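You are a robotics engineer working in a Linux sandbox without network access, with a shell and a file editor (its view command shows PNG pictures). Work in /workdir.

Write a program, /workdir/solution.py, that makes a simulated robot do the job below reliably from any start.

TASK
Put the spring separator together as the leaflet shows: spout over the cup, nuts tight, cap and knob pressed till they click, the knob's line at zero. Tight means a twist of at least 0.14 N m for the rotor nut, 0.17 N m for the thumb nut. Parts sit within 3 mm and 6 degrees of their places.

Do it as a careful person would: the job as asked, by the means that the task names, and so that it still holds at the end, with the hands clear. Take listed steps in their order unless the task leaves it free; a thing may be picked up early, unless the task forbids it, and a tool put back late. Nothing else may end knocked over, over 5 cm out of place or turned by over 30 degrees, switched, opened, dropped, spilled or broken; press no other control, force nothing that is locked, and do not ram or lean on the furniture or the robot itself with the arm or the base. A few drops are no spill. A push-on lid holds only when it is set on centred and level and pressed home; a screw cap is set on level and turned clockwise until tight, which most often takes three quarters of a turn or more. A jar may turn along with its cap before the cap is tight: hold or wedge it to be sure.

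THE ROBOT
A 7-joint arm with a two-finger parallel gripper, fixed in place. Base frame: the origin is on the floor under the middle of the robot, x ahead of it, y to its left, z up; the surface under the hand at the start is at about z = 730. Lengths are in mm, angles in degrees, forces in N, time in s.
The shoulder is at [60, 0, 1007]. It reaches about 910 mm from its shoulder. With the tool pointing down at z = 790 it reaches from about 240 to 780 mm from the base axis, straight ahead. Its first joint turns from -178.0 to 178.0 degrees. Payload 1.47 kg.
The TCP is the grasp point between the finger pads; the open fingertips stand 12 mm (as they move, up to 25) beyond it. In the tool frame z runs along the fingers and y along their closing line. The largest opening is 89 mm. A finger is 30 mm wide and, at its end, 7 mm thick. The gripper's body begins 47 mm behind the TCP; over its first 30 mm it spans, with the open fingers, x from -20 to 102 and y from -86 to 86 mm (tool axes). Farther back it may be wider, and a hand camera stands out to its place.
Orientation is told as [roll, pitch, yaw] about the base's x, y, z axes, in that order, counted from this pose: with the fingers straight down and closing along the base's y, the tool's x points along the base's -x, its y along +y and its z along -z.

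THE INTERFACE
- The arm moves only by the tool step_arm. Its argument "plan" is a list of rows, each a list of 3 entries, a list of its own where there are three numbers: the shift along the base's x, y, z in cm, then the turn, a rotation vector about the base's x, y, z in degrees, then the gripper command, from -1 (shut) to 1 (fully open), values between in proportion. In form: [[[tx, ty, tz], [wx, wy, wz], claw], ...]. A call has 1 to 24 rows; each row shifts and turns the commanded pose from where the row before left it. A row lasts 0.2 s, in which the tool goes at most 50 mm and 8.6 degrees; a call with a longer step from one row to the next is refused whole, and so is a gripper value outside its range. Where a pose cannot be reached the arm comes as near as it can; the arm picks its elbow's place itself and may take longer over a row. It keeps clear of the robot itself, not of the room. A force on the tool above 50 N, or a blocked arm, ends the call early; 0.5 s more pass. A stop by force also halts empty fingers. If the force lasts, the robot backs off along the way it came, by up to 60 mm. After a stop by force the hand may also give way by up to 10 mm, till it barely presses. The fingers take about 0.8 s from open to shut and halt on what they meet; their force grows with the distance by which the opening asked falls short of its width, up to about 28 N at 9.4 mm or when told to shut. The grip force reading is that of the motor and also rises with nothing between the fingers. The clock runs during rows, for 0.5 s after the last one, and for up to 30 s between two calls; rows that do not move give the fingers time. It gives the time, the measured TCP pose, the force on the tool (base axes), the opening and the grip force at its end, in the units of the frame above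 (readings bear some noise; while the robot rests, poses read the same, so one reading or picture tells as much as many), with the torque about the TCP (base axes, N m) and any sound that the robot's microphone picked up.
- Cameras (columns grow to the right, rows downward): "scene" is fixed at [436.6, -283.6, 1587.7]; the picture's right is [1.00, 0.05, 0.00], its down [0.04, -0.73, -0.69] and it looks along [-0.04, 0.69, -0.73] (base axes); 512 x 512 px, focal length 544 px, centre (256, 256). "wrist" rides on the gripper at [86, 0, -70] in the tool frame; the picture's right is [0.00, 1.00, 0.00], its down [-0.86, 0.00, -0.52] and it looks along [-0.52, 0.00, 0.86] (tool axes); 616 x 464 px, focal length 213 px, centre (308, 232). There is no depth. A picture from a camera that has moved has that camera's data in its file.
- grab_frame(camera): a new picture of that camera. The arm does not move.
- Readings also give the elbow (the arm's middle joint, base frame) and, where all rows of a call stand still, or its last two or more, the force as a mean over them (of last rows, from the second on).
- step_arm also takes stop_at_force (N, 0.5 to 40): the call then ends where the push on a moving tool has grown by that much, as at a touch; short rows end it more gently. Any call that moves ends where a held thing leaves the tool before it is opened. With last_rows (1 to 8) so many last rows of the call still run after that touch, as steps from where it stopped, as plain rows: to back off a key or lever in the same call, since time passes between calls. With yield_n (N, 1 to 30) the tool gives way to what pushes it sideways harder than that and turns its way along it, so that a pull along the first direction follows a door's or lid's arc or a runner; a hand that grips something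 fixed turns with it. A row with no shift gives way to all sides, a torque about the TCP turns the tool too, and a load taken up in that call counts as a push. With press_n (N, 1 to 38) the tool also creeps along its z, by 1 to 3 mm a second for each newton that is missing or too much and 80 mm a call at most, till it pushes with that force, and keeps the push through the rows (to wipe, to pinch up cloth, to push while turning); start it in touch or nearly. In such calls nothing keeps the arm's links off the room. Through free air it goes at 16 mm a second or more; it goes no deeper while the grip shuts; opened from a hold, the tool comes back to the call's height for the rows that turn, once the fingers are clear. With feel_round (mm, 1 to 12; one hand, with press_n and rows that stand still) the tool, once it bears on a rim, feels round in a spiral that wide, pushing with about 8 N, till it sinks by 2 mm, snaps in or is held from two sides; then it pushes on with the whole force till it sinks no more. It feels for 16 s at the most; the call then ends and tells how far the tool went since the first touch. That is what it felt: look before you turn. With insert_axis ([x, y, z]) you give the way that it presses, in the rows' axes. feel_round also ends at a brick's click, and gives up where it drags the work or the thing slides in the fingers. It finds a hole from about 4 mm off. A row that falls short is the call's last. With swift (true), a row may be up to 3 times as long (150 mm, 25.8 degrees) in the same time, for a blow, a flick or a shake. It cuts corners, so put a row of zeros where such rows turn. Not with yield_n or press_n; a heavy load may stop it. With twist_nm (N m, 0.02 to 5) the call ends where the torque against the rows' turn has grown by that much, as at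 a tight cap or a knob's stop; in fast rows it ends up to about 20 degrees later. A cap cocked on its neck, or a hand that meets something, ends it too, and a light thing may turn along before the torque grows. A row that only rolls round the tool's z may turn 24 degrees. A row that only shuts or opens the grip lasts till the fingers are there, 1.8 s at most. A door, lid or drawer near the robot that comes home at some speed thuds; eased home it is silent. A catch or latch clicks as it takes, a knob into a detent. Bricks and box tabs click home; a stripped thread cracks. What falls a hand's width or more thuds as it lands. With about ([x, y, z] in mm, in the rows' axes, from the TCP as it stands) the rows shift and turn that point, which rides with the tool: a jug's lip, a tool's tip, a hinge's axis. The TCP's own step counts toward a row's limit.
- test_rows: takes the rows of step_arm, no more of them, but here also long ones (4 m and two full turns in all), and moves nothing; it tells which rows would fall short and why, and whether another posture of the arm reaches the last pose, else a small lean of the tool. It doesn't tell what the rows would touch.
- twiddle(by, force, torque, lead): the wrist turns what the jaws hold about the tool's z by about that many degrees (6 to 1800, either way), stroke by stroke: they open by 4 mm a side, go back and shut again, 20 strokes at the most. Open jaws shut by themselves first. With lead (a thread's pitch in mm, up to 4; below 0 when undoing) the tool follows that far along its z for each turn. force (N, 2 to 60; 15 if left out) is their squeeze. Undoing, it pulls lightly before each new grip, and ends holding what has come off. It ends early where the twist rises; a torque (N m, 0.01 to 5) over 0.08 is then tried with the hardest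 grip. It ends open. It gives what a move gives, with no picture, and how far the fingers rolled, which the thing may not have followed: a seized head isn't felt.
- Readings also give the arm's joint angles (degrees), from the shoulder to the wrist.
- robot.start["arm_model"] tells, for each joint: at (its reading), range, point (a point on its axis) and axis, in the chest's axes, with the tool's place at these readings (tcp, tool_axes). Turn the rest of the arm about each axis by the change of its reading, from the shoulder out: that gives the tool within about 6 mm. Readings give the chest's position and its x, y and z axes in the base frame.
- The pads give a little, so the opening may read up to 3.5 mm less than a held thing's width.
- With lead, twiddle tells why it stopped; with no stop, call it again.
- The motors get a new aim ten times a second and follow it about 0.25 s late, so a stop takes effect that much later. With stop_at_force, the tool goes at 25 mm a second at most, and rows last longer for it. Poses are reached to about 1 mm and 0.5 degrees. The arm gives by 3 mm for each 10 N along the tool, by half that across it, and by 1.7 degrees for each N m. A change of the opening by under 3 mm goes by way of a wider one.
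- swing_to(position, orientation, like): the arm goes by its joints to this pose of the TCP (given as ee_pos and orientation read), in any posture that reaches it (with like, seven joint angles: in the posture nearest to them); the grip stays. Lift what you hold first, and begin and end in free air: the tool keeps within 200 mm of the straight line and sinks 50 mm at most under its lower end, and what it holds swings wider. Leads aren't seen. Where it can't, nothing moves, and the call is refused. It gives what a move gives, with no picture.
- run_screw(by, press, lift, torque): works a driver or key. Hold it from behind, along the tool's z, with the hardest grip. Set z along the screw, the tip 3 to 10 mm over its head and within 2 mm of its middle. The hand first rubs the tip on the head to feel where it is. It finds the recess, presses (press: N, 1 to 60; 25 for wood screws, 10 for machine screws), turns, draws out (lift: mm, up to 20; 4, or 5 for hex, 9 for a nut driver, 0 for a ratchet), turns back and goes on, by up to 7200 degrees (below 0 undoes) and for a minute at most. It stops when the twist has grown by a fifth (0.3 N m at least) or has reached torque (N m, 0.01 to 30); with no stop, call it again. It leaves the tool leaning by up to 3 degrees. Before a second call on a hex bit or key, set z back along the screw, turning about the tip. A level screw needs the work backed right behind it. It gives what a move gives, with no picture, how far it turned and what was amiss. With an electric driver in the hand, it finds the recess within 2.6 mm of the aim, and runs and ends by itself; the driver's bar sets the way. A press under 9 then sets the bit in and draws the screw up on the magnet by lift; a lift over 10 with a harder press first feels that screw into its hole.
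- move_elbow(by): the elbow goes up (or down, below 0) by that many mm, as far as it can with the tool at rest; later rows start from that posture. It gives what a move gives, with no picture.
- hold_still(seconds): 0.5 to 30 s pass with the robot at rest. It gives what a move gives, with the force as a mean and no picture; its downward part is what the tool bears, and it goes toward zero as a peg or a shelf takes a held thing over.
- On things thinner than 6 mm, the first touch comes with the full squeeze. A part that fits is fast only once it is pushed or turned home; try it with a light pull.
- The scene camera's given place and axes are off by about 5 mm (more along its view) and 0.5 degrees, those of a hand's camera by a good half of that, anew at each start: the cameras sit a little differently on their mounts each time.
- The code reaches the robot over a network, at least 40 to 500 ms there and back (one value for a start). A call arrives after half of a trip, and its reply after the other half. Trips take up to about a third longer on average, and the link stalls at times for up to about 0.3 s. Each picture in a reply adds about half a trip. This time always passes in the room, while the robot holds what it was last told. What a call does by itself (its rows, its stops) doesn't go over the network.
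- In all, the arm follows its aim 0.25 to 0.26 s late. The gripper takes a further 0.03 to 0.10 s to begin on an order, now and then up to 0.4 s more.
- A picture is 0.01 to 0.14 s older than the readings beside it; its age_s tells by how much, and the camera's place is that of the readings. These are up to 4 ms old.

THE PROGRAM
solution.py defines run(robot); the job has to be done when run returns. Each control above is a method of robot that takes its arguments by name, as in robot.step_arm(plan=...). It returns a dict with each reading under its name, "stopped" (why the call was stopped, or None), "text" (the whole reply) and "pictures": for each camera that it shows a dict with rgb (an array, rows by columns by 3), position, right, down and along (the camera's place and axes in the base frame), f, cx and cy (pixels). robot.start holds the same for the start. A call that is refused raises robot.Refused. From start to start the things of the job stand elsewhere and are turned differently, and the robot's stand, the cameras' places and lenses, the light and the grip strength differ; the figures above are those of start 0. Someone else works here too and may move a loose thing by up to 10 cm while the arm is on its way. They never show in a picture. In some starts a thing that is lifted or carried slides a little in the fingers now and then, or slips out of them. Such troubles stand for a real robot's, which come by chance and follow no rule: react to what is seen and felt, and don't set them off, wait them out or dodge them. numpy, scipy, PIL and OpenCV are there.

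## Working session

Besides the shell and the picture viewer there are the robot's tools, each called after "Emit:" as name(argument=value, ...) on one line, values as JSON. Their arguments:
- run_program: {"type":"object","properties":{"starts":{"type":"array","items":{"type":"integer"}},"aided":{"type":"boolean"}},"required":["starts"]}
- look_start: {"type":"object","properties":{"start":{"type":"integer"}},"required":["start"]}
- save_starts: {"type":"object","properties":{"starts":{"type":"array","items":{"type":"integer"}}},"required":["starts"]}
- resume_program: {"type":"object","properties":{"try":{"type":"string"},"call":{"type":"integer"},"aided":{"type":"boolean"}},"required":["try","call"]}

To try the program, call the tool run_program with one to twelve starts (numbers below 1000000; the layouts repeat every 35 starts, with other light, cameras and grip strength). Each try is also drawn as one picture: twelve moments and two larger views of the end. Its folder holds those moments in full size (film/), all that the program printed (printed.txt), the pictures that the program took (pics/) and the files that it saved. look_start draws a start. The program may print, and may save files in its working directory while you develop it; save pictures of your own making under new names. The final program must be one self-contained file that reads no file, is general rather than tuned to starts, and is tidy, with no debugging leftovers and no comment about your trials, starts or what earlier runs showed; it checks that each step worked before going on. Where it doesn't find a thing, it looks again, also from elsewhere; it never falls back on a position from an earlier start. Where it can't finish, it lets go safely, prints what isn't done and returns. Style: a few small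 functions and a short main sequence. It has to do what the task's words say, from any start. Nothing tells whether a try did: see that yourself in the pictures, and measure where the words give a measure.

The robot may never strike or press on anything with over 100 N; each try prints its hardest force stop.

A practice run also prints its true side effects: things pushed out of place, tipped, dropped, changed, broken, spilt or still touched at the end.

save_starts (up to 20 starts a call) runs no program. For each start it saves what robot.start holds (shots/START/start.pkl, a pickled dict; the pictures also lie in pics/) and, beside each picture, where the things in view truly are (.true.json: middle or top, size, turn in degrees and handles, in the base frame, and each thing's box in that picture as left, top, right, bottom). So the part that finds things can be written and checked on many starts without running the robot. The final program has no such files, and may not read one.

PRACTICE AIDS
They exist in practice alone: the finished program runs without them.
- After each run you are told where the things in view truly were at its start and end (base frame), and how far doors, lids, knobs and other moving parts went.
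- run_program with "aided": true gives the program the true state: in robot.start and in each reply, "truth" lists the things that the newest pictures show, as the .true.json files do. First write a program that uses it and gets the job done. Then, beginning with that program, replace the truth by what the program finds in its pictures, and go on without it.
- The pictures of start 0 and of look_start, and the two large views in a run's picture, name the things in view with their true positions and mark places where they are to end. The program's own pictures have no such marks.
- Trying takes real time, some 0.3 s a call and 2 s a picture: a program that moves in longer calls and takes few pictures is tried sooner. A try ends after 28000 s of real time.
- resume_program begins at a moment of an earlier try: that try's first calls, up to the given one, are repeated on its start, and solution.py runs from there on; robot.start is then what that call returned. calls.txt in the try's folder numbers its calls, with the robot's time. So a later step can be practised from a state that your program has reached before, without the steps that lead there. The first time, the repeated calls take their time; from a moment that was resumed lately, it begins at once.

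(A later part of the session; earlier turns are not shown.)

```bash
cd /workdir; for f in build.sh rec.py common.py full.py r1.py drop.py drops.py lib.py s.sh py vw.py data.py ed.py; do echo "#### $f"; cat dev/$f; done; ls runs; du -sh runs/*; df -h /workdir
```

```text
#### build.sh
#!/bin/bash
cd /workdir
if [ -z "$1" ]; then cat src/*.py > solution.py; else cat src/*.py dev/rec.py dev/common.py dev/$1.py > solution.py; fi
python3 -c "import ast;ast.parse(open('/workdir/solution.py').read())"; date
#### rec.py


# ---- development recorder
import pickle as _pickle, time as _time, traceback as _tb, builtins as _bi
_LOG = []
_CUT = "; the commanded pose now lies on the row's line, as far along as the tool got"
_OUT = open('dbg.txt', 'w')
def dbg(*a):
    _OUT.write(' '.join(str(np.round(x, 2).tolist()) if isinstance(x, (np.ndarray, float)) else str(x) for x in a) + '\n'); _OUT.flush()
class Rec:
    def __init__(s, robot):
        s.robot, s.start, s.Refused, s.n, s.pics = robot, robot.start, robot.Refused, 0, 0
        s.truth, s.offset = robot.start.get('truth'), 0
    def __getattr__(s, name):
        def call(**kw):
            r = getattr(s.robot, name)(**kw); s.n += 1
            e = {k: v for k, v in r.items() if k != 'pictures'}
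            e.update(call=name, n=s.n, args=kw)
            if r.get('pictures'):
                s.pics += 1; p = list(r['pictures'].values())[0]
                e['pic'] = {**p, 'rgb': cv2.imencode('.jpg', p['rgb'], [cv2.IMWRITE_JPEG_QUALITY, 97, cv2.IMWRITE_JPEG_SAMPLING_FACTOR, cv2.IMWRITE_JPEG_SAMPLING_FACTOR_444])[1]}
                s.truth = r.get('truth')
                dbg(f'   #{s.n} picture')
            elif name != 'test_rows':
                known = ('time_s','ee_pos','orientation','contact_force','mean force','wrist_torque','finger_gap','grasp_force','joint angles','elbow','joints allow','chest')
                extra = ' | '.join(l for l in r['text'].split('\n') if not l.startswith(known))
                o = {k: (v if not isinstance(v, float) else round(v, 2)) for k, v in kw.items() if k not in ('plan', 'position', 'orientation', 'like')}
                dbg(f"   #{s.n} {name if name != 'step_arm' else len(kw['plan'])} {o or ''} t{r['time_s']} p{r['ee_pos']} y{r['orientation'][2]:.0f} F{r.get('mean force', r['contact_force'])} M{r['wrist_torque']} g{r['finger_gap']}/{r['grasp_force']} j3={r['joint angles'][2]:.0f} {extra.replace('the force on the tool changed by as much as was asked','FORCE').replace(_CUT,'')}")
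            _LOG.append(e)
            return r
        return call
def recorded(main):
    def run(robot):
        t = _time.time()
        try:
            main(Rec(robot))
        except Exception:
            print(_tb.format_exc()[-900:]); dbg(_tb.format_exc())
        _pickle.dump(_LOG, open('rec.pkl', 'wb'))
        dbg('real', _time.time() - t, 'cpu', _time.process_time())
    return run
#### common.py
NAMES={'speed knob':KNOB,'catch cup':CUP,'spacer ring':SPACER,'rotor':ROTOR,'rotor nut':ROTOR_NUT,'rotor paddle':PADDLE,'liner ring':LINER,'separator drum':DRUM,'drum lid':LID,'thumb nut':THUMB_NUT,'hopper':HOPPER,'hopper cap':CAP}
def true_pose(t):
    T=upright(*t['centre'][:2],t['foot_top_z'][0],t['yaw'])
    if t['name']=='separator drum': T=T@pose((0,21.5,0))
    return T
def dbg_truth(arm,bench,x):
    held=isinstance(x,Held); part=x.part if held else x
    P=arm.tool@inv(x.hold) if held else part.pose
    c=[t for t in (arm.robot.truth or []) if NAMES.get(t['name']) is part.kind]
    if c:
        t=min(c,key=lambda t:norm(true_pose(t)[:3,3]-P[:3,3])); T=true_pose(t)
        F=turn(UP,-yaw_of(arm.tool)) if held else inv(bench.base)[:3,:3]
        dbg('   truth-belief' if held else '   TRUTH-seat',F@(T[:3,3]-P[:3,3]),'yaw',round(wrap(t['yaw']-yaw_of(P),360/part.kind.ways),1) if part.kind.ways<24 else '','tilt',t['tilt'],round(tilt_of(P),1))
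def dbg_checkpoint(arm,bench,steps):
    pk=lambda L:[(LEAFLET_ORDER.index(p.kind),p.pose,p.score) for p in L]
    k=len(list(leaflet_steps()))-len(steps)
    dbg('CHECKPOINT',k,'call',arm.robot.n+arm.robot.offset,'t',arm.reading['time_s'])
    _pickle.dump(dict(n=arm.robot.n+arm.robot.offset,base=bench.base,mount=arm.mount,claw=arm.claw,step=k,loose=pk(bench.loose),built=pk(bench.built),leaflet=bench.leaflet,stands=bench.stands,fix=[T for _,T in bench.fixtures],model=arm.robot.start['arm_model']),open(f'state_{k}.pkl','wb'))
def restore(robot,path):
    s=_pickle.load(open(path,'rb')); robot.start.setdefault('arm_model',s['model']); robot.offset=s['n']
    arm=Arm(robot); arm.mount,arm.claw=s['mount'],s['claw']; bench=Bench(s['base'])
    un=lambda L:[Part(LEAFLET_ORDER[k],T,d) for k,T,d in L]
    bench.loose=un(s['loose']); bench.leaflet,bench.stands=s['leaflet'],s['stands']
    bench.fixtures=[(PADDLE_REST,T) for T in s['fix']]; steps=list(leaflet_steps())
    if 'step' in s: bench.built=un(s['built']); return arm,bench,steps[s['step']:]
    done=[x for x in steps if x[0] is fit_part][:s['done']]
    bench.built=[Part(k,bench.base@seat,.5) for _,k,seat in done]
    nxt=[i for i,x in enumerate(steps) if x[0] is fit_part][s['done']]
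    return arm,bench,steps[nxt:]
#### full.py
run=recorded(run)
#### r1.py
def main(robot):
    arm,bench,steps=restore(robot,'/workdir/runs/012_start2/state_4.pkl')
    assemble(arm,bench,steps[:3])
run=recorded(main)
#### drop.py
def main(robot):
    arm=Arm(robot); bench=survey(arm); dbg_checkpoint(arm,bench,list(leaflet_steps()))
    rng=np.random.default_rng(int(abs(bench.base[:2,3]).sum()*1000))
    todo=[p for k in (KNOB,CUP,SPACER,ROTOR_NUT,THUMB_NUT,HOPPER,CAP) for p in bench.loose if p.kind is k]+[p for p in bench.loose if p.kind is PADDLE][1:3]
    for part in todo:
        try:
            h,v=rng.choice([18,50,150]),rng.choice([0,60,120,200])
            move=plan_move(arm,part,[part.pose],bench.obstacles(part),24)
            if not move: continue
            held=grasp(arm,bench,part,move)
            spots=sorted(bench.free_spots(part),key=lambda s:norm(s-part.pose[:2,3])+.5*abs(norm(s-arm.shoulder[:2])-520))
            goal=upright(*spots[0],TABLE_Z,yaw_of(part.pose))
            d=bench.base[:3,3]-goal[:3,3]; d[2]=0; d=turn(UP,rng.choice([-70,70]))@d/norm(d)
            arm.approach(raised(arm.aim,12),force=10)
            T=raised(goal@held.hold,h)
            carry(arm,bench,held,pose(-d*v*.15)@T); arm.follow([arm.within_reach(pose(-d*v*.15)@T)],speed=100)
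            c0,c1=arm.claw,2*(move.grip.width+8)/FULL_GAP-1
            row=lambda c:[[float(x) for x in d*v*.02],[0,0,0],float(c)]
            arm.claw=float(c1); arm.take(robot.step_arm(plan=[row(c1),row(c1)]+[[[0,0,0.3],[0,0,0],arm.claw]]*6)); arm.aim=arm.tool
            look_at(arm,bench,carry_points(inv(bench.base),goal[:3,3]))
            c=[t for t in robot.truth if NAMES.get(t['name']) is part.kind and all(norm(np.array(t['centre'][:2])-q.pose[:2,3])>8 for q in bench.loose if q is not part and q.kind is part.kind)]
            t=min(c,key=lambda t:norm(np.array(t['centre'][:2])-goal[:2,3])) if c else None
            dbg('DROP',part.kind.name.replace(' ','_'),h,v,*((t['tilt'],round(norm(np.array(t['centre'][:2])-goal[:2,3])),t['foot_top_z'][0]) if t else ('gone',)))
            if t: part.pose=upright(*t['centre'][:2],TABLE_Z)
            else: bench.loose.remove(part)
        except Trouble as e:
            dbg('TROUBLE',e); arm.open_to(arm.gap+8); arm.approach(raised(arm.aim,35))
    dbg('ROUND',robot.n)
    find_base(arm,bench); look_round(arm,bench)
    for part in todo:
        if part in bench.loose:
            dbg('CLOSE',part.kind.name,robot.n)
            for twist in (0,100,-100): look_at(arm,bench,carry_points(inv(bench.base),part.pose[:3,3]),120,twist,0)
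run=recorded(main)
#### drops.py
from plan_test import *
import os,re
def drop_data(i):
    run=f'015_start{i}'; L=rec(run); s=state(run,0); V=views_of(L,s['mount'])
    lines=open(f'/workdir/runs/{run}/dbg.txt').read().split('\n')
    r=[int(l.split()[1]) for l in lines if l.startswith('ROUND')][0]
    cl=[(' '.join(l.split()[1:-1]),int(l.split()[-1])) for l in lines if l.startswith('CLOSE')]
    rnd=[v for v in V if r<v.n<=cl[0][1]]
    close=[(name,[v for v in V if v.n>n][:3]) for name,n in cl]
    T={}
    for v in V:
        if v.n>r:
            for t in v.truth: T[(t['name'],tuple(t['centre']))]=t
    return s,rnd,close,[t for t in T.values() if t['name'] in NAMES]
DROPS=(10,12,13,14,15,16,17,18,19,20,21,22)
if __name__=='__main__':
    ims=[]
    for i in DROPS:
        s,rnd,close,T=drop_data(i)
        for t in T:
            if t['tilt']>10 and t['centre'][2]>700:
                c=np.array(t['centre']); vs=min((vs for n,vs in close),key=lambda vs:norm(vs[0].on_level(vs[0].pixels([carry_points(vs[0].tool,UP*120)])[0],740)[:2]-c[:2]))
                print(i,t['name'],t['centre'],t['tilt'],t['yaw'],t['foot_top_z'],t.get('size'))
                for v in vs[:2]:
                    u=v.pixels([c])[0]; r=45 if t['name'] in('hopper','catch cup') else 27
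                    im=cv2.resize(crop(v.image.astype(np.uint8),*np.clip(u,0,(615,463)),r,4),(160,160),interpolation=cv2.INTER_AREA)
                    cv2.putText(im,f"{i} {t['name'][-9:]} {t['tilt']}",(2,12),0,.42,(255,0,255),1); ims.append(im)
    sheet(ims,'a',10)
#### lib.py
import glob,pickle,json,sys
def dbg(*a): pass
dbg_truth=dbg_checkpoint=dbg
exec(''.join(open(f).read() for f in sorted(glob.glob('/workdir/src/*.py'))))
from vw import sheet,crop,load,pic
def truth(i):
    t={}
    for c in ['scene','wrist']:
        for x in json.load(open(f'/workdir/shots/{i%35}/pics/000_{c}.true.json'))['things']: t[(x['name'],tuple(x['centre']))]=x
    return list(t.values())
def overlay(view,items,s=1,screens=()):
    im=cv2.resize(view.image.astype(np.uint8),None,fx=s,fy=s,interpolation=cv2.INTER_CUBIC)
    for sh,T in items:
        P,n=visible_edges(sh,T,view,view.camera,screens)
        for p in view.pixels(carry_points(T,P)): cv2.circle(im,tuple(((p+.5)*s*16-8).astype(int)),int(8*max(1,s*.5)),(0,255,0),-1,cv2.LINE_AA,4)
    return im
def rec(run):
    L=pickle.load(open(glob.glob(f'/workdir/runs/{run}*/rec.pkl')[0],'rb'))
    for e in L:
        if 'pic' in e: e['pic']['rgb']=cv2.imdecode(e['pic']['rgb'],1)
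    return L
def views_of(L,mount=np.eye(4)):
    V=[];gap=89.
    for e in L:
        gap=e.get('finger_gap',gap)
        if 'pic' in e:
            v=View(e['pic'],mount,gap if e['args']['camera']=='wrist' else None); v.n=e['n']; v.truth=e.get('truth'); V.append(v)
    return V
def state(run,k): return pickle.load(open(glob.glob(f'/workdir/runs/{run}*/state_{k}.pkl')[0],'rb'))
#### s.sh
#!/bin/bash
# summary of a run: s.sh 012_start0 [from-regex] [to-regex]
grep -v "^   #\|^identify\|^base\|^gap\|^calib" /workdir/runs/$1/dbg.txt | awk -v a="${2:-.}" -v b="${3:-NEVER}" '$0~a{p=1} p&&$0~b{print;exit} p' | sed 's/, /,/g; s/   truth-belief/TB/; s/lowered/L/; s/CHECKPOINT/CP/' | awk '{ if ($1=="PLAN"||$1=="TROUBLE"||$1=="SEATED") printf "\n"; printf "%s | ", $0 } END {print ""}'
#### py
#!/bin/bash
cd /workdir/dev; PYTHONPATH=/workdir/dev:$PYTHONPATH exec python3 "$@"
#### vw.py
import pickle,cv2,numpy as np,glob
def load(run):
    return pickle.load(open(glob.glob(f'/workdir/runs/{run}*/log.pkl')[0],'rb'))
def pic(x): return list(x['pictures'].values())[0]
def sheet(ims,name,cols=3):
    ims=list(ims)
    h=max(i.shape[0] for i in ims); w=max(i.shape[1] for i in ims)
    ims=[cv2.copyMakeBorder(i if i.ndim==3 else cv2.cvtColor(i,cv2.COLOR_GRAY2RGB),0,h-i.shape[0],0,w-i.shape[1],0) for i in ims]
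    while len(ims)%cols: ims.append(np.zeros_like(ims[0]))
    cv2.imwrite(f'/workdir/v/{name}.png',np.vstack([np.hstack(ims[k:k+cols]) for k in range(0,len(ims),cols)])[...,::-1])
def crop(im,u,v,r,s=3):
    im=cv2.copyMakeBorder(im,r,r,r,r,0); u=int(u);v=int(v)
    return cv2.resize(im[v:v+2*r,u:u+2*r],None,fx=s,fy=s,interpolation=cv2.INTER_CUBIC)
def proj(p,X):
    d=np.asarray(X,float)-p['position']; z=d@p['along']
    return np.stack([p['cx']+p['f']*(d@p['right'])/z,p['cy']+p['f']*(d@p['down'])/z],-1)
#### data.py
from plan_test import *
BASES=pickle.load(open('/workdir/dev/bases.pkl','rb'))
STARTS=(2,11,30,5,16,19,21,26,12,25,31,34)
def survey_data(i):
    L=pickle.load(open(f'/workdir/runs/007_start{i}/rec.pkl','rb'))
    for e in L:
        if 'pic' in e: e['pic']['rgb']=cv2.imdecode(e['pic']['rgb'],1)
    B,mount=pickle.load(open(f'/workdir/runs/007_start{i}/calib.pkl','rb')); B[2,3]=730
    return B,views_of(L,mount),[(NAMES[t['name']],true_pose(t)) for t in truth(i) if t['name'] in NAMES]
#### ed.py

def sub(path,*pairs):
    p='/workdir/src/'+path; s=open(p).read()
    for a,b in zip(pairs[::2],pairs[1::2]):
        assert a in s,(path,a); s=s.replace(a,b)
    open(p,'w').write(s)
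def cut(path,a,b,new):
    p='/workdir/src/'+path; s=open(p).read(); i=s.index(a); j=s.index(b,i) if b else len(s)
    open(p,'w').write(s[:i]+new+s[j:])
003_start1
004_start0
005_start0
006_start0
007_start11
007_start12
007_start16
007_start19
007_start2
007_start21
007_start25
007_start26
007_start30
007_start31
007_start34
007_start5
008_start0
009_start0
010_start0
010_start11
010_start2
010_start34
011_start11
011_start34
012_start0
012_start11
012_start2
012_start34
013_start2
014_start0
014_start1
014_start11
014_start2
014_start3
014_start34
014_start4
014_start5
014_start6
014_start7
014_start8
014_start9
015_start10
015_start12
015_start13
015_start14
015_start15
015_start16
015_start17
015_start18
015_start19
015_start20
015_start21
015_start22
016_start0
404K	runs/003_start1
1.4M	runs/004_start0
1.2M	runs/005_start0
1.2M	runs/006_start0
5.2M	runs/007_start11
4.9M	runs/007_start12
5.3M	runs/007_start16
4.9M	runs/007_start19
4.9M	runs/007_start2
5.0M	runs/007_start21
5.0M	runs/007_start25
5.0M	runs/007_start26
4.8M	runs/007_start30
4.9M	runs/007_start31
5.1M	runs/007_start34
5.0M	runs/007_start5
20M	runs/008_start0
36M	runs/009_start0
36M	runs/010_start0
40M	runs/010_start11
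35M	runs/010_start2
34M	runs/010_start34
31M	runs/011_start11
30M	runs/011_start34
70M	runs/012_start0
41M	runs/012_start11
42M	runs/012_start2
65M	runs/012_start34
12M	runs/013_start2
47M	runs/014_start0
64M	runs/014_start1
78M	runs/014_start11
65M	runs/014_start2
36M	runs/014_start3
73M	runs/014_start34
76M	runs/014_start4
70M	runs/014_start5
61M	runs/014_start6
72M	runs/014_start7
70M	runs/014_start8
63M	runs/014_start9
42M	runs/015_start10
47M	runs/015_start12
46M	runs/015_start13
49M	runs/015_start14
44M	runs/015_start15
50M	runs/015_start16
49M	runs/015_start17
47M	runs/015_start18
45M	runs/015_start19
37M	runs/015_start20
45M	runs/015_start21
49M	runs/015_start22
4.5M	runs/016_start0
Filesystem      Size  Used Avail Use% Mounted on
/dev/vda        252G  3.4G   78G   5% /
```

```bash
cd /workdir; cp -r src src_017; dev/build.sh full
```

```text
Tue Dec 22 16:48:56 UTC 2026
```

Emit:
run_program(starts=[10,23,24,25,26,27,28,29,30,31,32,33], aided=true)

```text
start 10: the program ran to its end; ended at 955 s after 482 calls; force stops 0; side effects: none; picture: runs/017_start10/film.png
truly, at the start (base frame, mm): spacer ring middle [248.0, 499.0, 735.0], turned -33.0 degrees; rotor middle [405.0, 369.0, 743.0], turned 33.0 degrees; rotor paddle middle [493.0, 238.0, 749.0], turned 63.0 degrees; rotor paddle middle [521.0, 224.0, 749.0], turned 63.0 degrees; rotor paddle middle [550.0, 209.0, 749.0], turned 63.0 degrees; rotor paddle middle [578.0, 195.0, 749.0], turned 63.0 degrees; liner ring middle [196.0, 627.0, 750.0], turned -30.0 degrees; catch cup middle [575.0, 345.0, 750.0], turned -39.0 degrees; separator drum middle [402.0, 679.0, 774.0], turned -96.0 degrees; drum lid middle [789.0, 401.0, 744.0], turned -39.0 degrees; hopper middle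 [722.0, 284.0, 756.0], turned 0.0 degrees; rotor nut middle [311.0, 523.0, 741.0], turned -159.0 degrees; thumb nut middle [618.0, 400.0, 738.0], turned 154.0 degrees; thumb nut middle [645.0, 327.0, 738.0], turned 98.0 degrees; hopper cap middle [604.0, 268.0, 742.0], turned -41.0 degrees; speed knob middle [630.0, 128.0, 738.0], turned 23.0 degrees
truly, at the end (base frame, mm): rotor middle [544.0, 524.0, 806.0], turned 44.0 degrees; rotor paddle middle [523.0, 502.0, 812.0], turned 45.0 degrees; rotor paddle middle [523.0, 546.0, 812.0], turned 136.0 degrees; rotor paddle middle [566.0, 544.0, 812.0], turned 44.0 degrees; rotor paddle middle [566.0, 502.0, 812.0], turned -46.0 degrees; liner ring middle [544.0, 524.0, 800.0], turned -106.0 degrees; catch cup middle [472.0, 451.0, 766.0], turned -23.0 degrees; separator drum middle [403.0, 681.0, 774.0], turned -97.0 degrees; drum lid middle [789.0, 401.0, 744.0], turned -39.0 degrees; hopper middle [722.0, 284.0, 756.0], turned 0.0 degrees; rotor nut middle [544.0, 524.0, 830.0], turned -166.0 degrees; thumb nut middle [618.0, 400.0, 738.0], turned 154.0 degrees; thumb nut middle [645.0, 327.0, 738.0], turned 98.0 degrees; hopper cap middle [604.0, 268.0, 742.0], turned -41.0 degrees; speed knob middle [513.0, 408.0, 755.0], turned -45.0 degrees; separator base middle [519.0, 498.0, 808.0], turned -45.0 degrees
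rotor nut: the arm was stopped on its way (stopped in row 12: the held thing left the tool; the commanded pose is now the measured one)
liner: the arm was stopped on its way (stopped in row 2: the held thing left the tool; the commanded pose is now the measured one)
drum: the hand touched something on its way to it
drum: the hand touched something on its way to it
drum: the hand touched something on its way to it
drum: the hand touched something on its way to it
drum: the hand touched something on its way to it
not done: fit the drum, fit the lid, fit the thumb nut, fit the thumb nut, tighten the thumb nut, tighten the thumb nut, tighten the thumb nut, fit the hopper, fit the cap

start 23: the program ran to its end; ended at 1253 s after 621 calls; force stops 0; side effects: none; picture: runs/017_start23/film.png
truly, at the start (base frame, mm): spacer ring middle [166.0, 440.0, 735.0], turned 55.0 degrees; rotor middle [265.0, 553.0, 743.0], turned -51.0 degrees; rotor paddle middle [450.0, 237.0, 749.0], turned 50.0 degrees; rotor paddle middle [474.0, 216.0, 749.0], turned 50.0 degrees; rotor paddle middle [498.0, 195.0, 749.0], turned 50.0 degrees; rotor paddle middle [523.0, 175.0, 749.0], turned 50.0 degrees; liner ring middle [153.0, 647.0, 750.0], turned 87.0 degrees; catch cup middle [404.0, 322.0, 750.0], turned 174.0 degrees; separator drum middle [336.0, 724.0, 774.0], turned -92.0 degrees; drum lid middle [708.0, 414.0, 744.0], turned 3.0 degrees; hopper middle [643.0, 265.0, 756.0], turned 132.0 degrees; rotor nut middle [148.0, 493.0, 741.0], turned 162.0 degrees; thumb nut middle [538.0, 370.0, 738.0], turned -179.0 degrees; thumb nut middle [502.0, 326.0, 738.0], turned -23.0 degrees; hopper cap middle [569.0, 221.0, 742.0], turned -39.0 degrees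; speed knob middle [621.0, 183.0, 738.0], turned -81.0 degrees
truly, at the end (base frame, mm): rotor middle [473.0, 523.0, 806.0], turned -45.0 degrees; liner ring middle [473.0, 522.0, 800.0], turned 87.0 degrees; catch cup middle [401.0, 451.0, 766.0], turned 173.0 degrees; separator drum middle [458.0, 507.0, 824.0], turned -45.0 degrees; drum lid middle [473.0, 523.0, 877.0], turned -45.0 degrees; hopper middle [473.0, 523.0, 904.0], turned 147.0 degrees; thumb nut middle [425.0, 571.0, 882.0], turned 163.0 degrees; thumb nut middle [521.0, 475.0, 882.0], turned -3.0 degrees; hopper cap middle [473.0, 522.0, 937.0], turned -23.0 degrees; speed knob middle [442.0, 407.0, 755.0], turned -45.0 degrees; separator base middle [448.0, 498.0, 808.0], turned -45.0 degrees; paddle rest middle [487.0, 205.0, 736.0], turned -40.0 degrees
cap: the hand touched something on its way to it
the separator is together

start 24: the program ran to its end; ended at 1550 s after 841 calls; force stops 0; side effects: none; picture: runs/017_start24/film.png
truly, at the start (base frame, mm): spacer ring middle [120.0, 411.0, 735.0], turned 52.0 degrees; rotor middle [156.0, 512.0, 743.0], turned -39.0 degrees; rotor paddle middle [284.0, 215.0, 749.0], turned 38.0 degrees; rotor paddle middle [304.0, 190.0, 749.0], turned 38.0 degrees; rotor paddle middle [324.0, 165.0, 749.0], turned 38.0 degrees; rotor paddle middle [343.0, 139.0, 749.0], turned 38.0 degrees; liner ring middle [76.0, 617.0, 750.0], turned 115.0 degrees; catch cup middle [249.0, 313.0, 750.0], turned -32.0 degrees; separator drum middle [203.0, 739.0, 774.0], turned -176.0 degrees; drum lid middle [569.0, 358.0, 744.0], turned -40.0 degrees; hopper middle [506.0, 547.0, 756.0], turned -115.0 degrees; rotor nut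 middle [41.0, 493.0, 741.0], turned 178.0 degrees; thumb nut middle [402.0, 306.0, 738.0], turned 44.0 degrees; thumb nut middle [494.0, 289.0, 738.0], turned -136.0 degrees; hopper cap middle [462.0, 188.0, 742.0], turned -17.0 degrees; speed knob middle [545.0, 209.0, 738.0], turned -77.0 degrees
truly, at the end (base frame, mm): rotor middle [368.0, 488.0, 806.0], turned -47.0 degrees; rotor paddle middle [306.0, 231.0, 742.0], turned -139.0 degrees; rotor paddle middle [347.0, 510.0, 812.0], turned 135.0 degrees; rotor paddle middle [390.0, 509.0, 812.0], turned 42.0 degrees; rotor paddle middle [388.0, 466.0, 812.0], turned -47.0 degrees; liner ring middle [76.0, 617.0, 750.0], turned 115.0 degrees; catch cup middle [295.0, 416.0, 768.0], turned -30.0 degrees; separator drum middle [203.0, 739.0, 774.0], turned -176.0 degrees; drum lid middle [569.0, 358.0, 744.0], turned -40.0 degrees; hopper middle [506.0, 547.0, 756.0], turned -115.0 degrees; rotor nut middle [368.0, 488.0, 830.0], turned -151.0 degrees; thumb nut middle [402.0, 306.0, 738.0], turned 44.0 degrees; thumb nut middle [494.0, 289.0, 738.0], turned -136.0 degrees; hopper cap middle [462.0, 188.0, 742.0], turned -17.0 degrees; speed knob middle [336.0, 372.0, 755.0], turned -45.0 degrees; separator base middle [342.0, 463.0, 808.0], turned -45.0 degrees
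cup: it does not go in
cup: it does not go in
cup: it does not go in
cup: it does not go in
paddle: the arm was stopped on its way (stopped in row 7: the held thing left the tool; the commanded pose is now the measured one)
paddle: the arm was stopped on its way (stopped in row 7: the held thing left the tool; the commanded pose is now the measured one)
paddle: the fingers missed it
paddle: the hand touched something on its way to it
paddle: the hand touched something on its way to it
paddle: the hand touched something on its way to it
paddle: the hand touched something on its way to it
not done: fit the paddle, fit the liner, fit the drum, fit the lid, fit the thumb nut, fit the thumb nut, tighten the thumb nut, tighten the thumb nut, tighten the thumb nut, fit the hopper, fit the cap

start 25: the program ran to its end; ended at 1363 s after 653 calls; force stops 0; side effects: none; picture: runs/017_start25/film.png
truly, at the start (base frame, mm): spacer ring middle [305.0, 454.0, 735.0], turned 116.0 degrees; rotor middle [396.0, 363.0, 743.0], turned 111.0 degrees; rotor paddle middle [492.0, 234.0, 749.0], turned 52.0 degrees; rotor paddle middle [517.0, 214.0, 749.0], turned 52.0 degrees; rotor paddle middle [543.0, 195.0, 749.0], turned 52.0 degrees; rotor paddle middle [568.0, 175.0, 749.0], turned 52.0 degrees; liner ring middle [235.0, 626.0, 750.0], turned 118.0 degrees; catch cup middle [572.0, 320.0, 750.0], turned -139.0 degrees; separator drum middle [332.0, 797.0, 774.0], turned 89.0 degrees; drum lid middle [767.0, 386.0, 744.0], turned -53.0 degrees; hopper middle [692.0, 280.0, 756.0], turned -47.0 degrees; rotor nut middle [314.0, 514.0, 741.0], turned -9.0 degrees; thumb nut middle [593.0, 391.0, 738.0], turned -46.0 degrees; thumb nut middle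 [662.0, 450.0, 738.0], turned -43.0 degrees; hopper cap middle [617.0, 248.0, 742.0], turned -41.0 degrees; speed knob middle [670.0, 344.0, 738.0], turned -30.0 degrees
truly, at the end (base frame, mm): rotor middle [544.0, 523.0, 806.0], turned 45.0 degrees; rotor paddle middle [523.0, 500.0, 812.0], turned 45.0 degrees; liner ring middle [544.0, 524.0, 800.0], turned 134.0 degrees; catch cup middle [472.0, 451.0, 766.0], turned -126.0 degrees; separator drum middle [528.0, 508.0, 824.0], turned -43.0 degrees; drum lid middle [543.0, 523.0, 877.0], turned -45.0 degrees; hopper middle [544.0, 523.0, 904.0], turned -20.0 degrees; rotor nut middle [544.0, 523.0, 830.0], turned 6.0 degrees; thumb nut middle [496.0, 571.0, 882.0], turned -162.0 degrees; thumb nut middle [592.0, 475.0, 882.0], turned -71.0 degrees; hopper cap middle [544.0, 523.0, 936.0], turned -23.0 degrees; speed knob middle [513.0, 407.0, 755.0], turned -45.0 degrees; separator base middle [519.0, 498.0, 808.0], turned -45.0 degrees; paddle rest middle [530.0, 204.0, 736.0], turned -38.0 degrees; separator leaflet middle [740.0, 692.0, 863.0], turned -43.0 degrees
truly, parts that move: brown mailer right inner wall turns from 90 (shut) to 0 (open) degrees: 0 at the start, 0 to 0 on the way, 0 at the end
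hopper: it is not where it was
the separator is together

start 26: the program ran to its end; ended at 1221 s after 610 calls; force stops 0; side effects: none; picture: runs/017_start26/film.png
truly, at the start (base frame, mm): spacer ring middle [256.0, 446.0, 735.0], turned 128.0 degrees; rotor middle [264.0, 568.0, 743.0], turned 30.0 degrees; rotor paddle middle [409.0, 247.0, 749.0], turned 39.0 degrees; rotor paddle middle [430.0, 222.0, 749.0], turned 39.0 degrees; rotor paddle middle [450.0, 198.0, 749.0], turned 39.0 degrees; rotor paddle middle [470.0, 173.0, 749.0], turned 39.0 degrees; liner ring middle [165.0, 663.0, 750.0], turned -162.0 degrees; catch cup middle [351.0, 361.0, 750.0], turned -28.0 degrees; separator drum middle [278.0, 797.0, 774.0], turned 51.0 degrees; drum lid middle [680.0, 403.0, 744.0], turned -133.0 degrees; hopper middle [646.0, 238.0, 756.0], turned -119.0 degrees; rotor nut middle [151.0, 537.0, 741.0], turned 142.0 degrees; thumb nut middle [611.0, 458.0, 738.0], turned 128.0 degrees; thumb nut middle [601.0, 323.0, 738.0], turned -63.0 degrees; hopper cap middle [530.0, 236.0, 742.0], turned -49.0 degrees; speed knob middle [584.0, 177.0, 738.0], turned 7.0 degrees
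truly, at the end (base frame, mm): rotor middle [473.0, 523.0, 806.0], turned 45.0 degrees; liner ring middle [472.0, 523.0, 800.0], turned -161.0 degrees; catch cup middle [401.0, 451.0, 767.0], turned -27.0 degrees; separator drum middle [456.0, 508.0, 824.0], turned -46.0 degrees; drum lid middle [472.0, 523.0, 877.0], turned -45.0 degrees; hopper middle [473.0, 523.0, 904.0], turned -88.0 degrees; thumb nut middle [521.0, 475.0, 882.0], turned 135.0 degrees; thumb nut middle [425.0, 571.0, 882.0], turned -65.0 degrees; hopper cap middle [472.0, 523.0, 937.0], turned -34.0 degrees; speed knob middle [442.0, 407.0, 755.0], turned -45.0 degrees; separator base middle [448.0, 498.0, 808.0], turned -45.0 degrees; paddle rest middle [440.0, 210.0, 736.0], turned -51.0 degrees
the separator is together

start 27: the program ran to its end; ended at 1176 s after 637 calls; force stops 0; side effects: none; picture: runs/017_start27/film.png
truly, at the start (base frame, mm): spacer ring middle [95.0, 573.0, 735.0], turned 106.0 degrees; rotor middle [131.0, 453.0, 743.0], turned -12.0 degrees; rotor paddle middle [270.0, 284.0, 749.0], turned 47.0 degrees; rotor paddle middle [293.0, 262.0, 749.0], turned 47.0 degrees; rotor paddle middle [316.0, 240.0, 749.0], turned 47.0 degrees; rotor paddle middle [339.0, 218.0, 749.0], turned 47.0 degrees; liner ring middle [8.0, 694.0, 750.0], turned -164.0 degrees; catch cup middle [317.0, 378.0, 750.0], turned -49.0 degrees; separator drum middle [149.0, 820.0, 774.0], turned -167.0 degrees; drum lid middle [547.0, 493.0, 744.0], turned -21.0 degrees; hopper middle [505.0, 343.0, 756.0], turned -45.0 degrees; rotor nut middle [-15.0, 577.0, 741.0], turned 112.0 degrees; thumb nut middle [349.0, 426.0, 738.0], turned -49.0 degrees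; thumb nut middle [442.0, 387.0, 738.0], turned -64.0 degrees; hopper cap middle [399.0, 340.0, 742.0], turned -35.0 degrees; speed knob middle [391.0, 241.0, 738.0], turned -74.0 degrees
truly, at the end (base frame, mm): rotor middle [332.0, 595.0, 806.0], turned -45.0 degrees; liner ring middle [331.0, 594.0, 800.0], turned -178.0 degrees; catch cup middle [260.0, 522.0, 766.0], turned -49.0 degrees; separator drum middle [316.0, 579.0, 824.0], turned -45.0 degrees; drum lid middle [332.0, 593.0, 877.0], turned -45.0 degrees; hopper middle [333.0, 593.0, 904.0], turned -31.0 degrees; thumb nut middle [284.0, 642.0, 882.0], turned -81.0 degrees; thumb nut middle [380.0, 546.0, 882.0], turned -11.0 degrees; hopper cap middle [333.0, 593.0, 937.0], turned -21.0 degrees; speed knob middle [301.0, 478.0, 755.0], turned -46.0 degrees; separator base middle [306.0, 569.0, 808.0], turned -45.0 degrees; paddle rest middle [303.0, 255.0, 736.0], turned -38.0 degrees
paddle: it touched something on its way down
the separator is together

start 28: the program ran to its end; ended at 1393 s after 616 calls; force stops 0; side effects: none; picture: runs/017_start28/film.png
truly, at the start (base frame, mm): spacer ring middle [35.0, 467.0, 735.0], turned -167.0 degrees; rotor middle [190.0, 363.0, 743.0], turned 39.0 degrees; rotor paddle middle [237.0, 254.0, 749.0], turned 62.0 degrees; rotor paddle middle [265.0, 239.0, 749.0], turned 62.0 degrees; rotor paddle middle [294.0, 224.0, 749.0], turned 62.0 degrees; rotor paddle middle [322.0, 209.0, 749.0], turned 62.0 degrees; liner ring middle [136.0, 611.0, 750.0], turned -20.0 degrees; catch cup middle [341.0, 341.0, 750.0], turned -42.0 degrees; separator drum middle [226.0, 758.0, 774.0], turned -158.0 degrees; drum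 lid middle [554.0, 424.0, 744.0], turned 7.0 degrees; hopper middle [505.0, 272.0, 756.0], turned -45.0 degrees; rotor nut middle [41.0, 558.0, 741.0], turned 18.0 degrees; thumb nut middle [402.0, 382.0, 738.0], turned -14.0 degrees; thumb nut middle [459.0, 336.0, 738.0], turned -56.0 degrees; hopper cap middle [384.0, 248.0, 742.0], turned -61.0 degrees; speed knob middle [394.0, 154.0, 738.0], turned 94.0 degrees
truly, at the end (base frame, mm): rotor middle [332.0, 524.0, 806.0], turned 45.0 degrees; rotor paddle middle [354.0, 502.0, 812.0], turned -44.0 degrees; rotor paddle middle [310.0, 545.0, 812.0], turned 135.0 degrees; rotor paddle middle [310.0, 502.0, 812.0], turned 45.0 degrees; liner ring middle [332.0, 523.0, 800.0], turned -20.0 degrees; catch cup middle [260.0, 452.0, 767.0], turned -27.0 degrees; separator drum middle [316.0, 507.0, 824.0], turned -45.0 degrees; drum lid middle [332.0, 524.0, 877.0], turned -45.0 degrees; hopper middle [332.0, 523.0, 904.0], turned -13.0 degrees; rotor nut middle [332.0, 523.0, 830.0], turned 49.0 degrees; thumb nut middle [380.0, 475.0, 882.0], turned 17.0 degrees; thumb nut middle [284.0, 571.0, 882.0], turned -106.0 degrees; hopper cap middle [332.0, 523.0, 936.0], turned -44.0 degrees; speed knob middle [301.0, 407.0, 755.0], turned -45.0 degrees; separator base middle [306.0, 498.0, 808.0], turned -45.0 degrees; paddle rest middle [280.0, 231.0, 736.0], turned -28.0 degrees
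knob: it has come off again
the separator is together

start 29: the program ran to its end; ended at 1274 s after 624 calls; force stops 0; side effects: none; picture: runs/017_start29/film.png
truly, at the start (base frame, mm): spacer ring middle [217.0, 455.0, 735.0], turned 163.0 degrees; rotor middle [172.0, 593.0, 743.0], turned -39.0 degrees; rotor paddle middle [252.0, 368.0, 749.0], turned 28.0 degrees; rotor paddle middle [267.0, 340.0, 749.0], turned 28.0 degrees; rotor paddle middle [282.0, 311.0, 749.0], turned 28.0 degrees; rotor paddle middle [297.0, 283.0, 749.0], turned 28.0 degrees; liner ring middle [22.0, 643.0, 750.0], turned -180.0 degrees; catch cup middle [377.0, 347.0, 750.0], turned 45.0 degrees; separator drum middle [235.0, 753.0, 774.0], turned 37.0 degrees; drum lid middle [586.0, 442.0, 744.0], turned -6.0 degrees; hopper middle [357.0, 235.0, 756.0], turned 171.0 degrees; rotor nut middle [133.0, 449.0, 741.0], turned -65.0 degrees; thumb nut middle [418.0, 418.0, 738.0], turned -66.0 degrees; thumb nut middle [477.0, 348.0, 738.0], turned 52.0 degrees; hopper cap middle [443.0, 294.0, 742.0], turned -48.0 degrees; speed knob middle [464.0, 219.0, 738.0], turned 35.0 degrees
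truly, at the end (base frame, mm): rotor middle [368.0, 559.0, 806.0], turned -45.0 degrees; rotor paddle middle [347.0, 581.0, 812.0], turned 135.0 degrees; rotor paddle middle [390.0, 580.0, 812.0], turned 45.0 degrees; rotor paddle middle [347.0, 537.0, 812.0], turned 46.0 degrees; rotor paddle middle [390.0, 537.0, 812.0], turned -45.0 degrees; liner ring middle [368.0, 558.0, 800.0], turned 166.0 degrees; catch cup middle [295.0, 487.0, 768.0], turned 60.0 degrees; separator drum middle [230.0, 754.0, 774.0], turned 40.0 degrees; drum lid middle [586.0, 442.0, 744.0], turned -6.0 degrees; hopper middle [357.0, 235.0, 756.0], turned 171.0 degrees; rotor nut middle [367.0, 559.0, 830.0], turned -10.0 degrees; thumb nut middle [418.0, 418.0, 738.0], turned -66.0 degrees; thumb nut middle [477.0, 348.0, 738.0], turned 52.0 degrees; hopper cap middle [443.0, 294.0, 742.0], turned -48.0 degrees; speed knob middle [336.0, 443.0, 755.0], turned -46.0 degrees; separator base middle [342.0, 533.0, 808.0], turned -45.0 degrees
cup: it does not go in
rotor: it does not go in
rotor nut: it is not where it was
drum: the fingers missed it
drum: the fingers missed it
drum: the fingers missed it
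drum: the fingers missed it
drum: the fingers missed it
not done: fit the drum, fit the lid, fit the thumb nut, fit the thumb nut, tighten the thumb nut, tighten the thumb nut, tighten the thumb nut, fit the hopper, fit the cap

start 30: the program ran to its end; ended at 1292 s after 694 calls; force stops 0; side effects: none; picture: runs/017_start30/film.png
truly, at the start (base frame, mm): spacer ring middle [227.0, 549.0, 735.0], turned -90.0 degrees; rotor middle [416.0, 352.0, 743.0], turned -135.0 degrees; rotor paddle middle [510.0, 202.0, 749.0], turned 47.0 degrees; rotor paddle middle [534.0, 180.0, 749.0], turned 47.0 degrees; rotor paddle middle [557.0, 158.0, 749.0], turned 47.0 degrees; rotor paddle middle [580.0, 136.0, 749.0], turned 47.0 degrees; liner ring middle [172.0, 646.0, 750.0], turned -163.0 degrees; catch cup middle [515.0, 299.0, 750.0], turned -32.0 degrees; separator drum middle [361.0, 745.0, 774.0], turned 107.0 degrees; drum lid middle [758.0, 426.0, 744.0], turned -34.0 degrees; hopper middle [717.0, 257.0, 756.0], turned -44.0 degrees; rotor nut middle [312.0, 498.0, 741.0], turned -69.0 degrees; thumb nut middle [576.0, 336.0, 738.0], turned -77.0 degrees; thumb nut middle [645.0, 298.0, 738.0], turned 136.0 degrees; hopper cap middle [592.0, 240.0, 742.0], turned -51.0 degrees; speed knob middle [668.0, 205.0, 738.0], turned 70.0 degrees
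truly, at the end (base frame, mm): rotor middle [544.0, 524.0, 806.0], turned -46.0 degrees; rotor paddle middle [523.0, 503.0, 812.0], turned 45.0 degrees; liner ring middle [543.0, 524.0, 800.0], turned 122.0 degrees; catch cup middle [473.0, 451.0, 766.0], turned -16.0 degrees; separator drum middle [528.0, 508.0, 824.0], turned -46.0 degrees; drum lid middle [543.0, 524.0, 877.0], turned -45.0 degrees; hopper middle [543.0, 523.0, 904.0], turned -14.0 degrees; thumb nut middle [592.0, 475.0, 882.0], turned -48.0 degrees; thumb nut middle [496.0, 572.0, 882.0], turned 147.0 degrees; hopper cap middle [543.0, 523.0, 936.0], turned -36.0 degrees; speed knob middle [513.0, 407.0, 755.0], turned -45.0 degrees; separator base middle [519.0, 498.0, 808.0], turned -45.0 degrees; paddle rest middle [545.0, 170.0, 736.0], turned -43.0 degrees; separator leaflet middle [736.0, 707.0, 863.0], turned -45.0 degrees
drum: it does not sit right
the separator is together

start 31: the program ran to its end; ended at 1838 s after 981 calls; force stops 0; side effects: none; picture: runs/017_start31/film.png
truly, at the start (base frame, mm): spacer ring middle [159.0, 488.0, 735.0], turned 128.0 degrees; rotor middle [136.0, 586.0, 743.0], turned 37.0 degrees; rotor paddle middle [319.0, 380.0, 749.0], turned 33.0 degrees; rotor paddle middle [337.0, 353.0, 749.0], turned 33.0 degrees; rotor paddle middle [354.0, 326.0, 749.0], turned 33.0 degrees; rotor paddle middle [372.0, 299.0, 749.0], turned 33.0 degrees; liner ring middle [98.0, 716.0, 750.0], turned -43.0 degrees; catch cup middle [410.0, 405.0, 750.0], turned -72.0 degrees; separator drum middle [277.0, 768.0, 774.0], turned 30.0 degrees; drum lid middle [627.0, 471.0, 744.0], turned 142.0 degrees; hopper middle [595.0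, 342.0, 756.0], turned -133.0 degrees; rotor nut middle [27.0, 623.0, 741.0], turned -102.0 degrees; thumb nut middle [285.0, 444.0, 738.0], turned -28.0 degrees; thumb nut middle [518.0, 426.0, 738.0], turned -98.0 degrees; hopper cap middle [460.0, 336.0, 742.0], turned -42.0 degrees; speed knob middle [499.0, 289.0, 738.0], turned -141.0 degrees
truly, at the end (base frame, mm): rotor middle [403.0, 594.0, 806.0], turned 45.0 degrees; rotor paddle middle [381.0, 573.0, 812.0], turned 45.0 degrees; liner ring middle [403.0, 594.0, 800.0], turned -58.0 degrees; catch cup middle [330.0, 522.0, 767.0], turned -60.0 degrees; separator drum middle [387.0, 579.0, 824.0], turned -45.0 degrees; drum lid middle [403.0, 594.0, 877.0], turned 135.0 degrees; hopper middle [403.0, 594.0, 904.0], turned -103.0 degrees; thumb nut middle [355.0, 642.0, 882.0], turned -91.0 degrees; thumb nut middle [451.0, 546.0, 882.0], turned -63.0 degrees; hopper cap middle [403.0, 594.0, 937.0], turned -26.0 degrees; speed knob middle [372.0, 478.0, 755.0], turned -45.0 degrees; separator base middle [377.0, 569.0, 808.0], turned -45.0 degrees; paddle rest middle [345.0, 340.0, 736.0], turned -57.0 degrees
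cup: it does not go in
cup: it does not go in
cup: it does not go in
rotor nut: it is not where it was
drum: the hand touched something on its way to it
drum: the hand touched something on its way to it
drum: the hand touched something on its way to it
the separator is together

start 32: the program ran to its end; ended at 1193 s after 592 calls; force stops 0; side effects: none; picture: runs/017_start32/film.png
truly, at the start (base frame, mm): spacer ring middle [143.0, 403.0, 735.0], turned -107.0 degrees; rotor middle [301.0, 739.0, 743.0], turned -175.0 degrees; rotor paddle middle [345.0, 256.0, 749.0], turned 49.0 degrees; rotor paddle middle [369.0, 235.0, 749.0], turned 49.0 degrees; rotor paddle middle [394.0, 214.0, 749.0], turned 49.0 degrees; rotor paddle middle [418.0, 193.0, 749.0], turned 49.0 degrees; liner ring middle [93.0, 618.0, 750.0], turned -56.0 degrees; catch cup middle [265.0, 379.0, 750.0], turned 22.0 degrees; separator drum middle [113.0, 802.0, 774.0], turned -139.0 degrees; drum lid middle [603.0, 443.0, 744.0], turned -96.0 degrees; hopper middle [510.0, 325.0, 756.0], turned -50.0 degrees; rotor nut middle [106.0, 464.0, 741.0], turned -27.0 degrees; thumb nut middle [377.0, 395.0, 738.0], turned -47.0 degrees; thumb nut middle [345.0, 348.0, 738.0], turned 115.0 degrees; hopper cap middle [413.0, 290.0, 742.0], turned -51.0 degrees; speed knob middle [501.0, 221.0, 738.0], turned 155.0 degrees
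truly, at the end (base frame, mm): rotor middle [368.0, 559.0, 806.0], turned -135.0 degrees; liner ring middle [367.0, 558.0, 800.0], turned -56.0 degrees; catch cup middle [295.0, 487.0, 766.0], turned 23.0 degrees; separator drum middle [353.0, 542.0, 824.0], turned -46.0 degrees; drum lid middle [368.0, 558.0, 877.0], turned -45.0 degrees; hopper middle [367.0, 558.0, 904.0], turned -20.0 degrees; thumb nut middle [416.0, 511.0, 882.0], turned -23.0 degrees; thumb nut middle [319.0, 607.0, 882.0], turned 104.0 degrees; hopper cap middle [367.0, 558.0, 937.0], turned -38.0 degrees; speed knob middle [336.0, 443.0, 755.0], turned -45.0 degrees; separator base middle [342.0, 533.0, 808.0], turned -45.0 degrees; paddle rest middle [382.0, 224.0, 736.0], turned -41.0 degrees
the separator is together

start 33: the program ran to its end; ended at 1337 s after 668 calls; force stops 0; side effects: none; picture: runs/017_start33/film.png
truly, at the start (base frame, mm): spacer ring middle [348.0, 359.0, 735.0], turned -108.0 degrees; rotor middle [328.0, 546.0, 743.0], turned -38.0 degrees; rotor paddle middle [462.0, 269.0, 749.0], turned 51.0 degrees; rotor paddle middle [487.0, 249.0, 749.0], turned 51.0 degrees; rotor paddle middle [512.0, 228.0, 749.0], turned 51.0 degrees; rotor paddle middle [536.0, 208.0, 749.0], turned 51.0 degrees; liner ring middle [195.0, 591.0, 750.0], turned 150.0 degrees; catch cup middle [534.0, 307.0, 750.0], turned -49.0 degrees; separator drum middle [377.0, 767.0, 774.0], turned -153.0 degrees; drum lid middle [747.0, 451.0, 744.0], turned 30.0 degrees; hopper middle [747.0, 280.0, 756.0], turned -41.0 degrees; rotor nut middle [220.0, 474.0, 741.0], turned -124.0 degrees; thumb nut middle [587.0, 351.0, 738.0], turned 26.0 degrees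; thumb nut middle [650.0, 365.0, 738.0], turned 45.0 degrees; hopper cap middle [609.0, 248.0, 742.0], turned -94.0 degrees; speed knob middle [656.0, 157.0, 738.0], turned -63.0 degrees
truly, at the end (base frame, mm): rotor middle [544.0, 523.0, 806.0], turned -46.0 degrees; rotor paddle middle [523.0, 502.0, 812.0], turned 45.0 degrees; liner ring middle [544.0, 523.0, 800.0], turned 165.0 degrees; catch cup middle [472.0, 451.0, 766.0], turned -36.0 degrees; separator drum middle [529.0, 507.0, 824.0], turned -46.0 degrees; drum lid middle [544.0, 524.0, 877.0], turned -45.0 degrees; hopper middle [544.0, 524.0, 904.0], turned -12.0 degrees; thumb nut middle [496.0, 571.0, 882.0], turned 20.0 degrees; thumb nut middle [592.0, 475.0, 882.0], turned 62.0 degrees; hopper cap middle [543.0, 523.0, 937.0], turned -77.0 degrees; speed knob middle [513.0, 407.0, 755.0], turned -45.0 degrees; separator base middle [519.0, 498.0, 808.0], turned -45.0 degrees; paddle rest middle [499.0, 239.0, 736.0], turned -39.0 degrees
cap: it is not where it was
the separator is together
```

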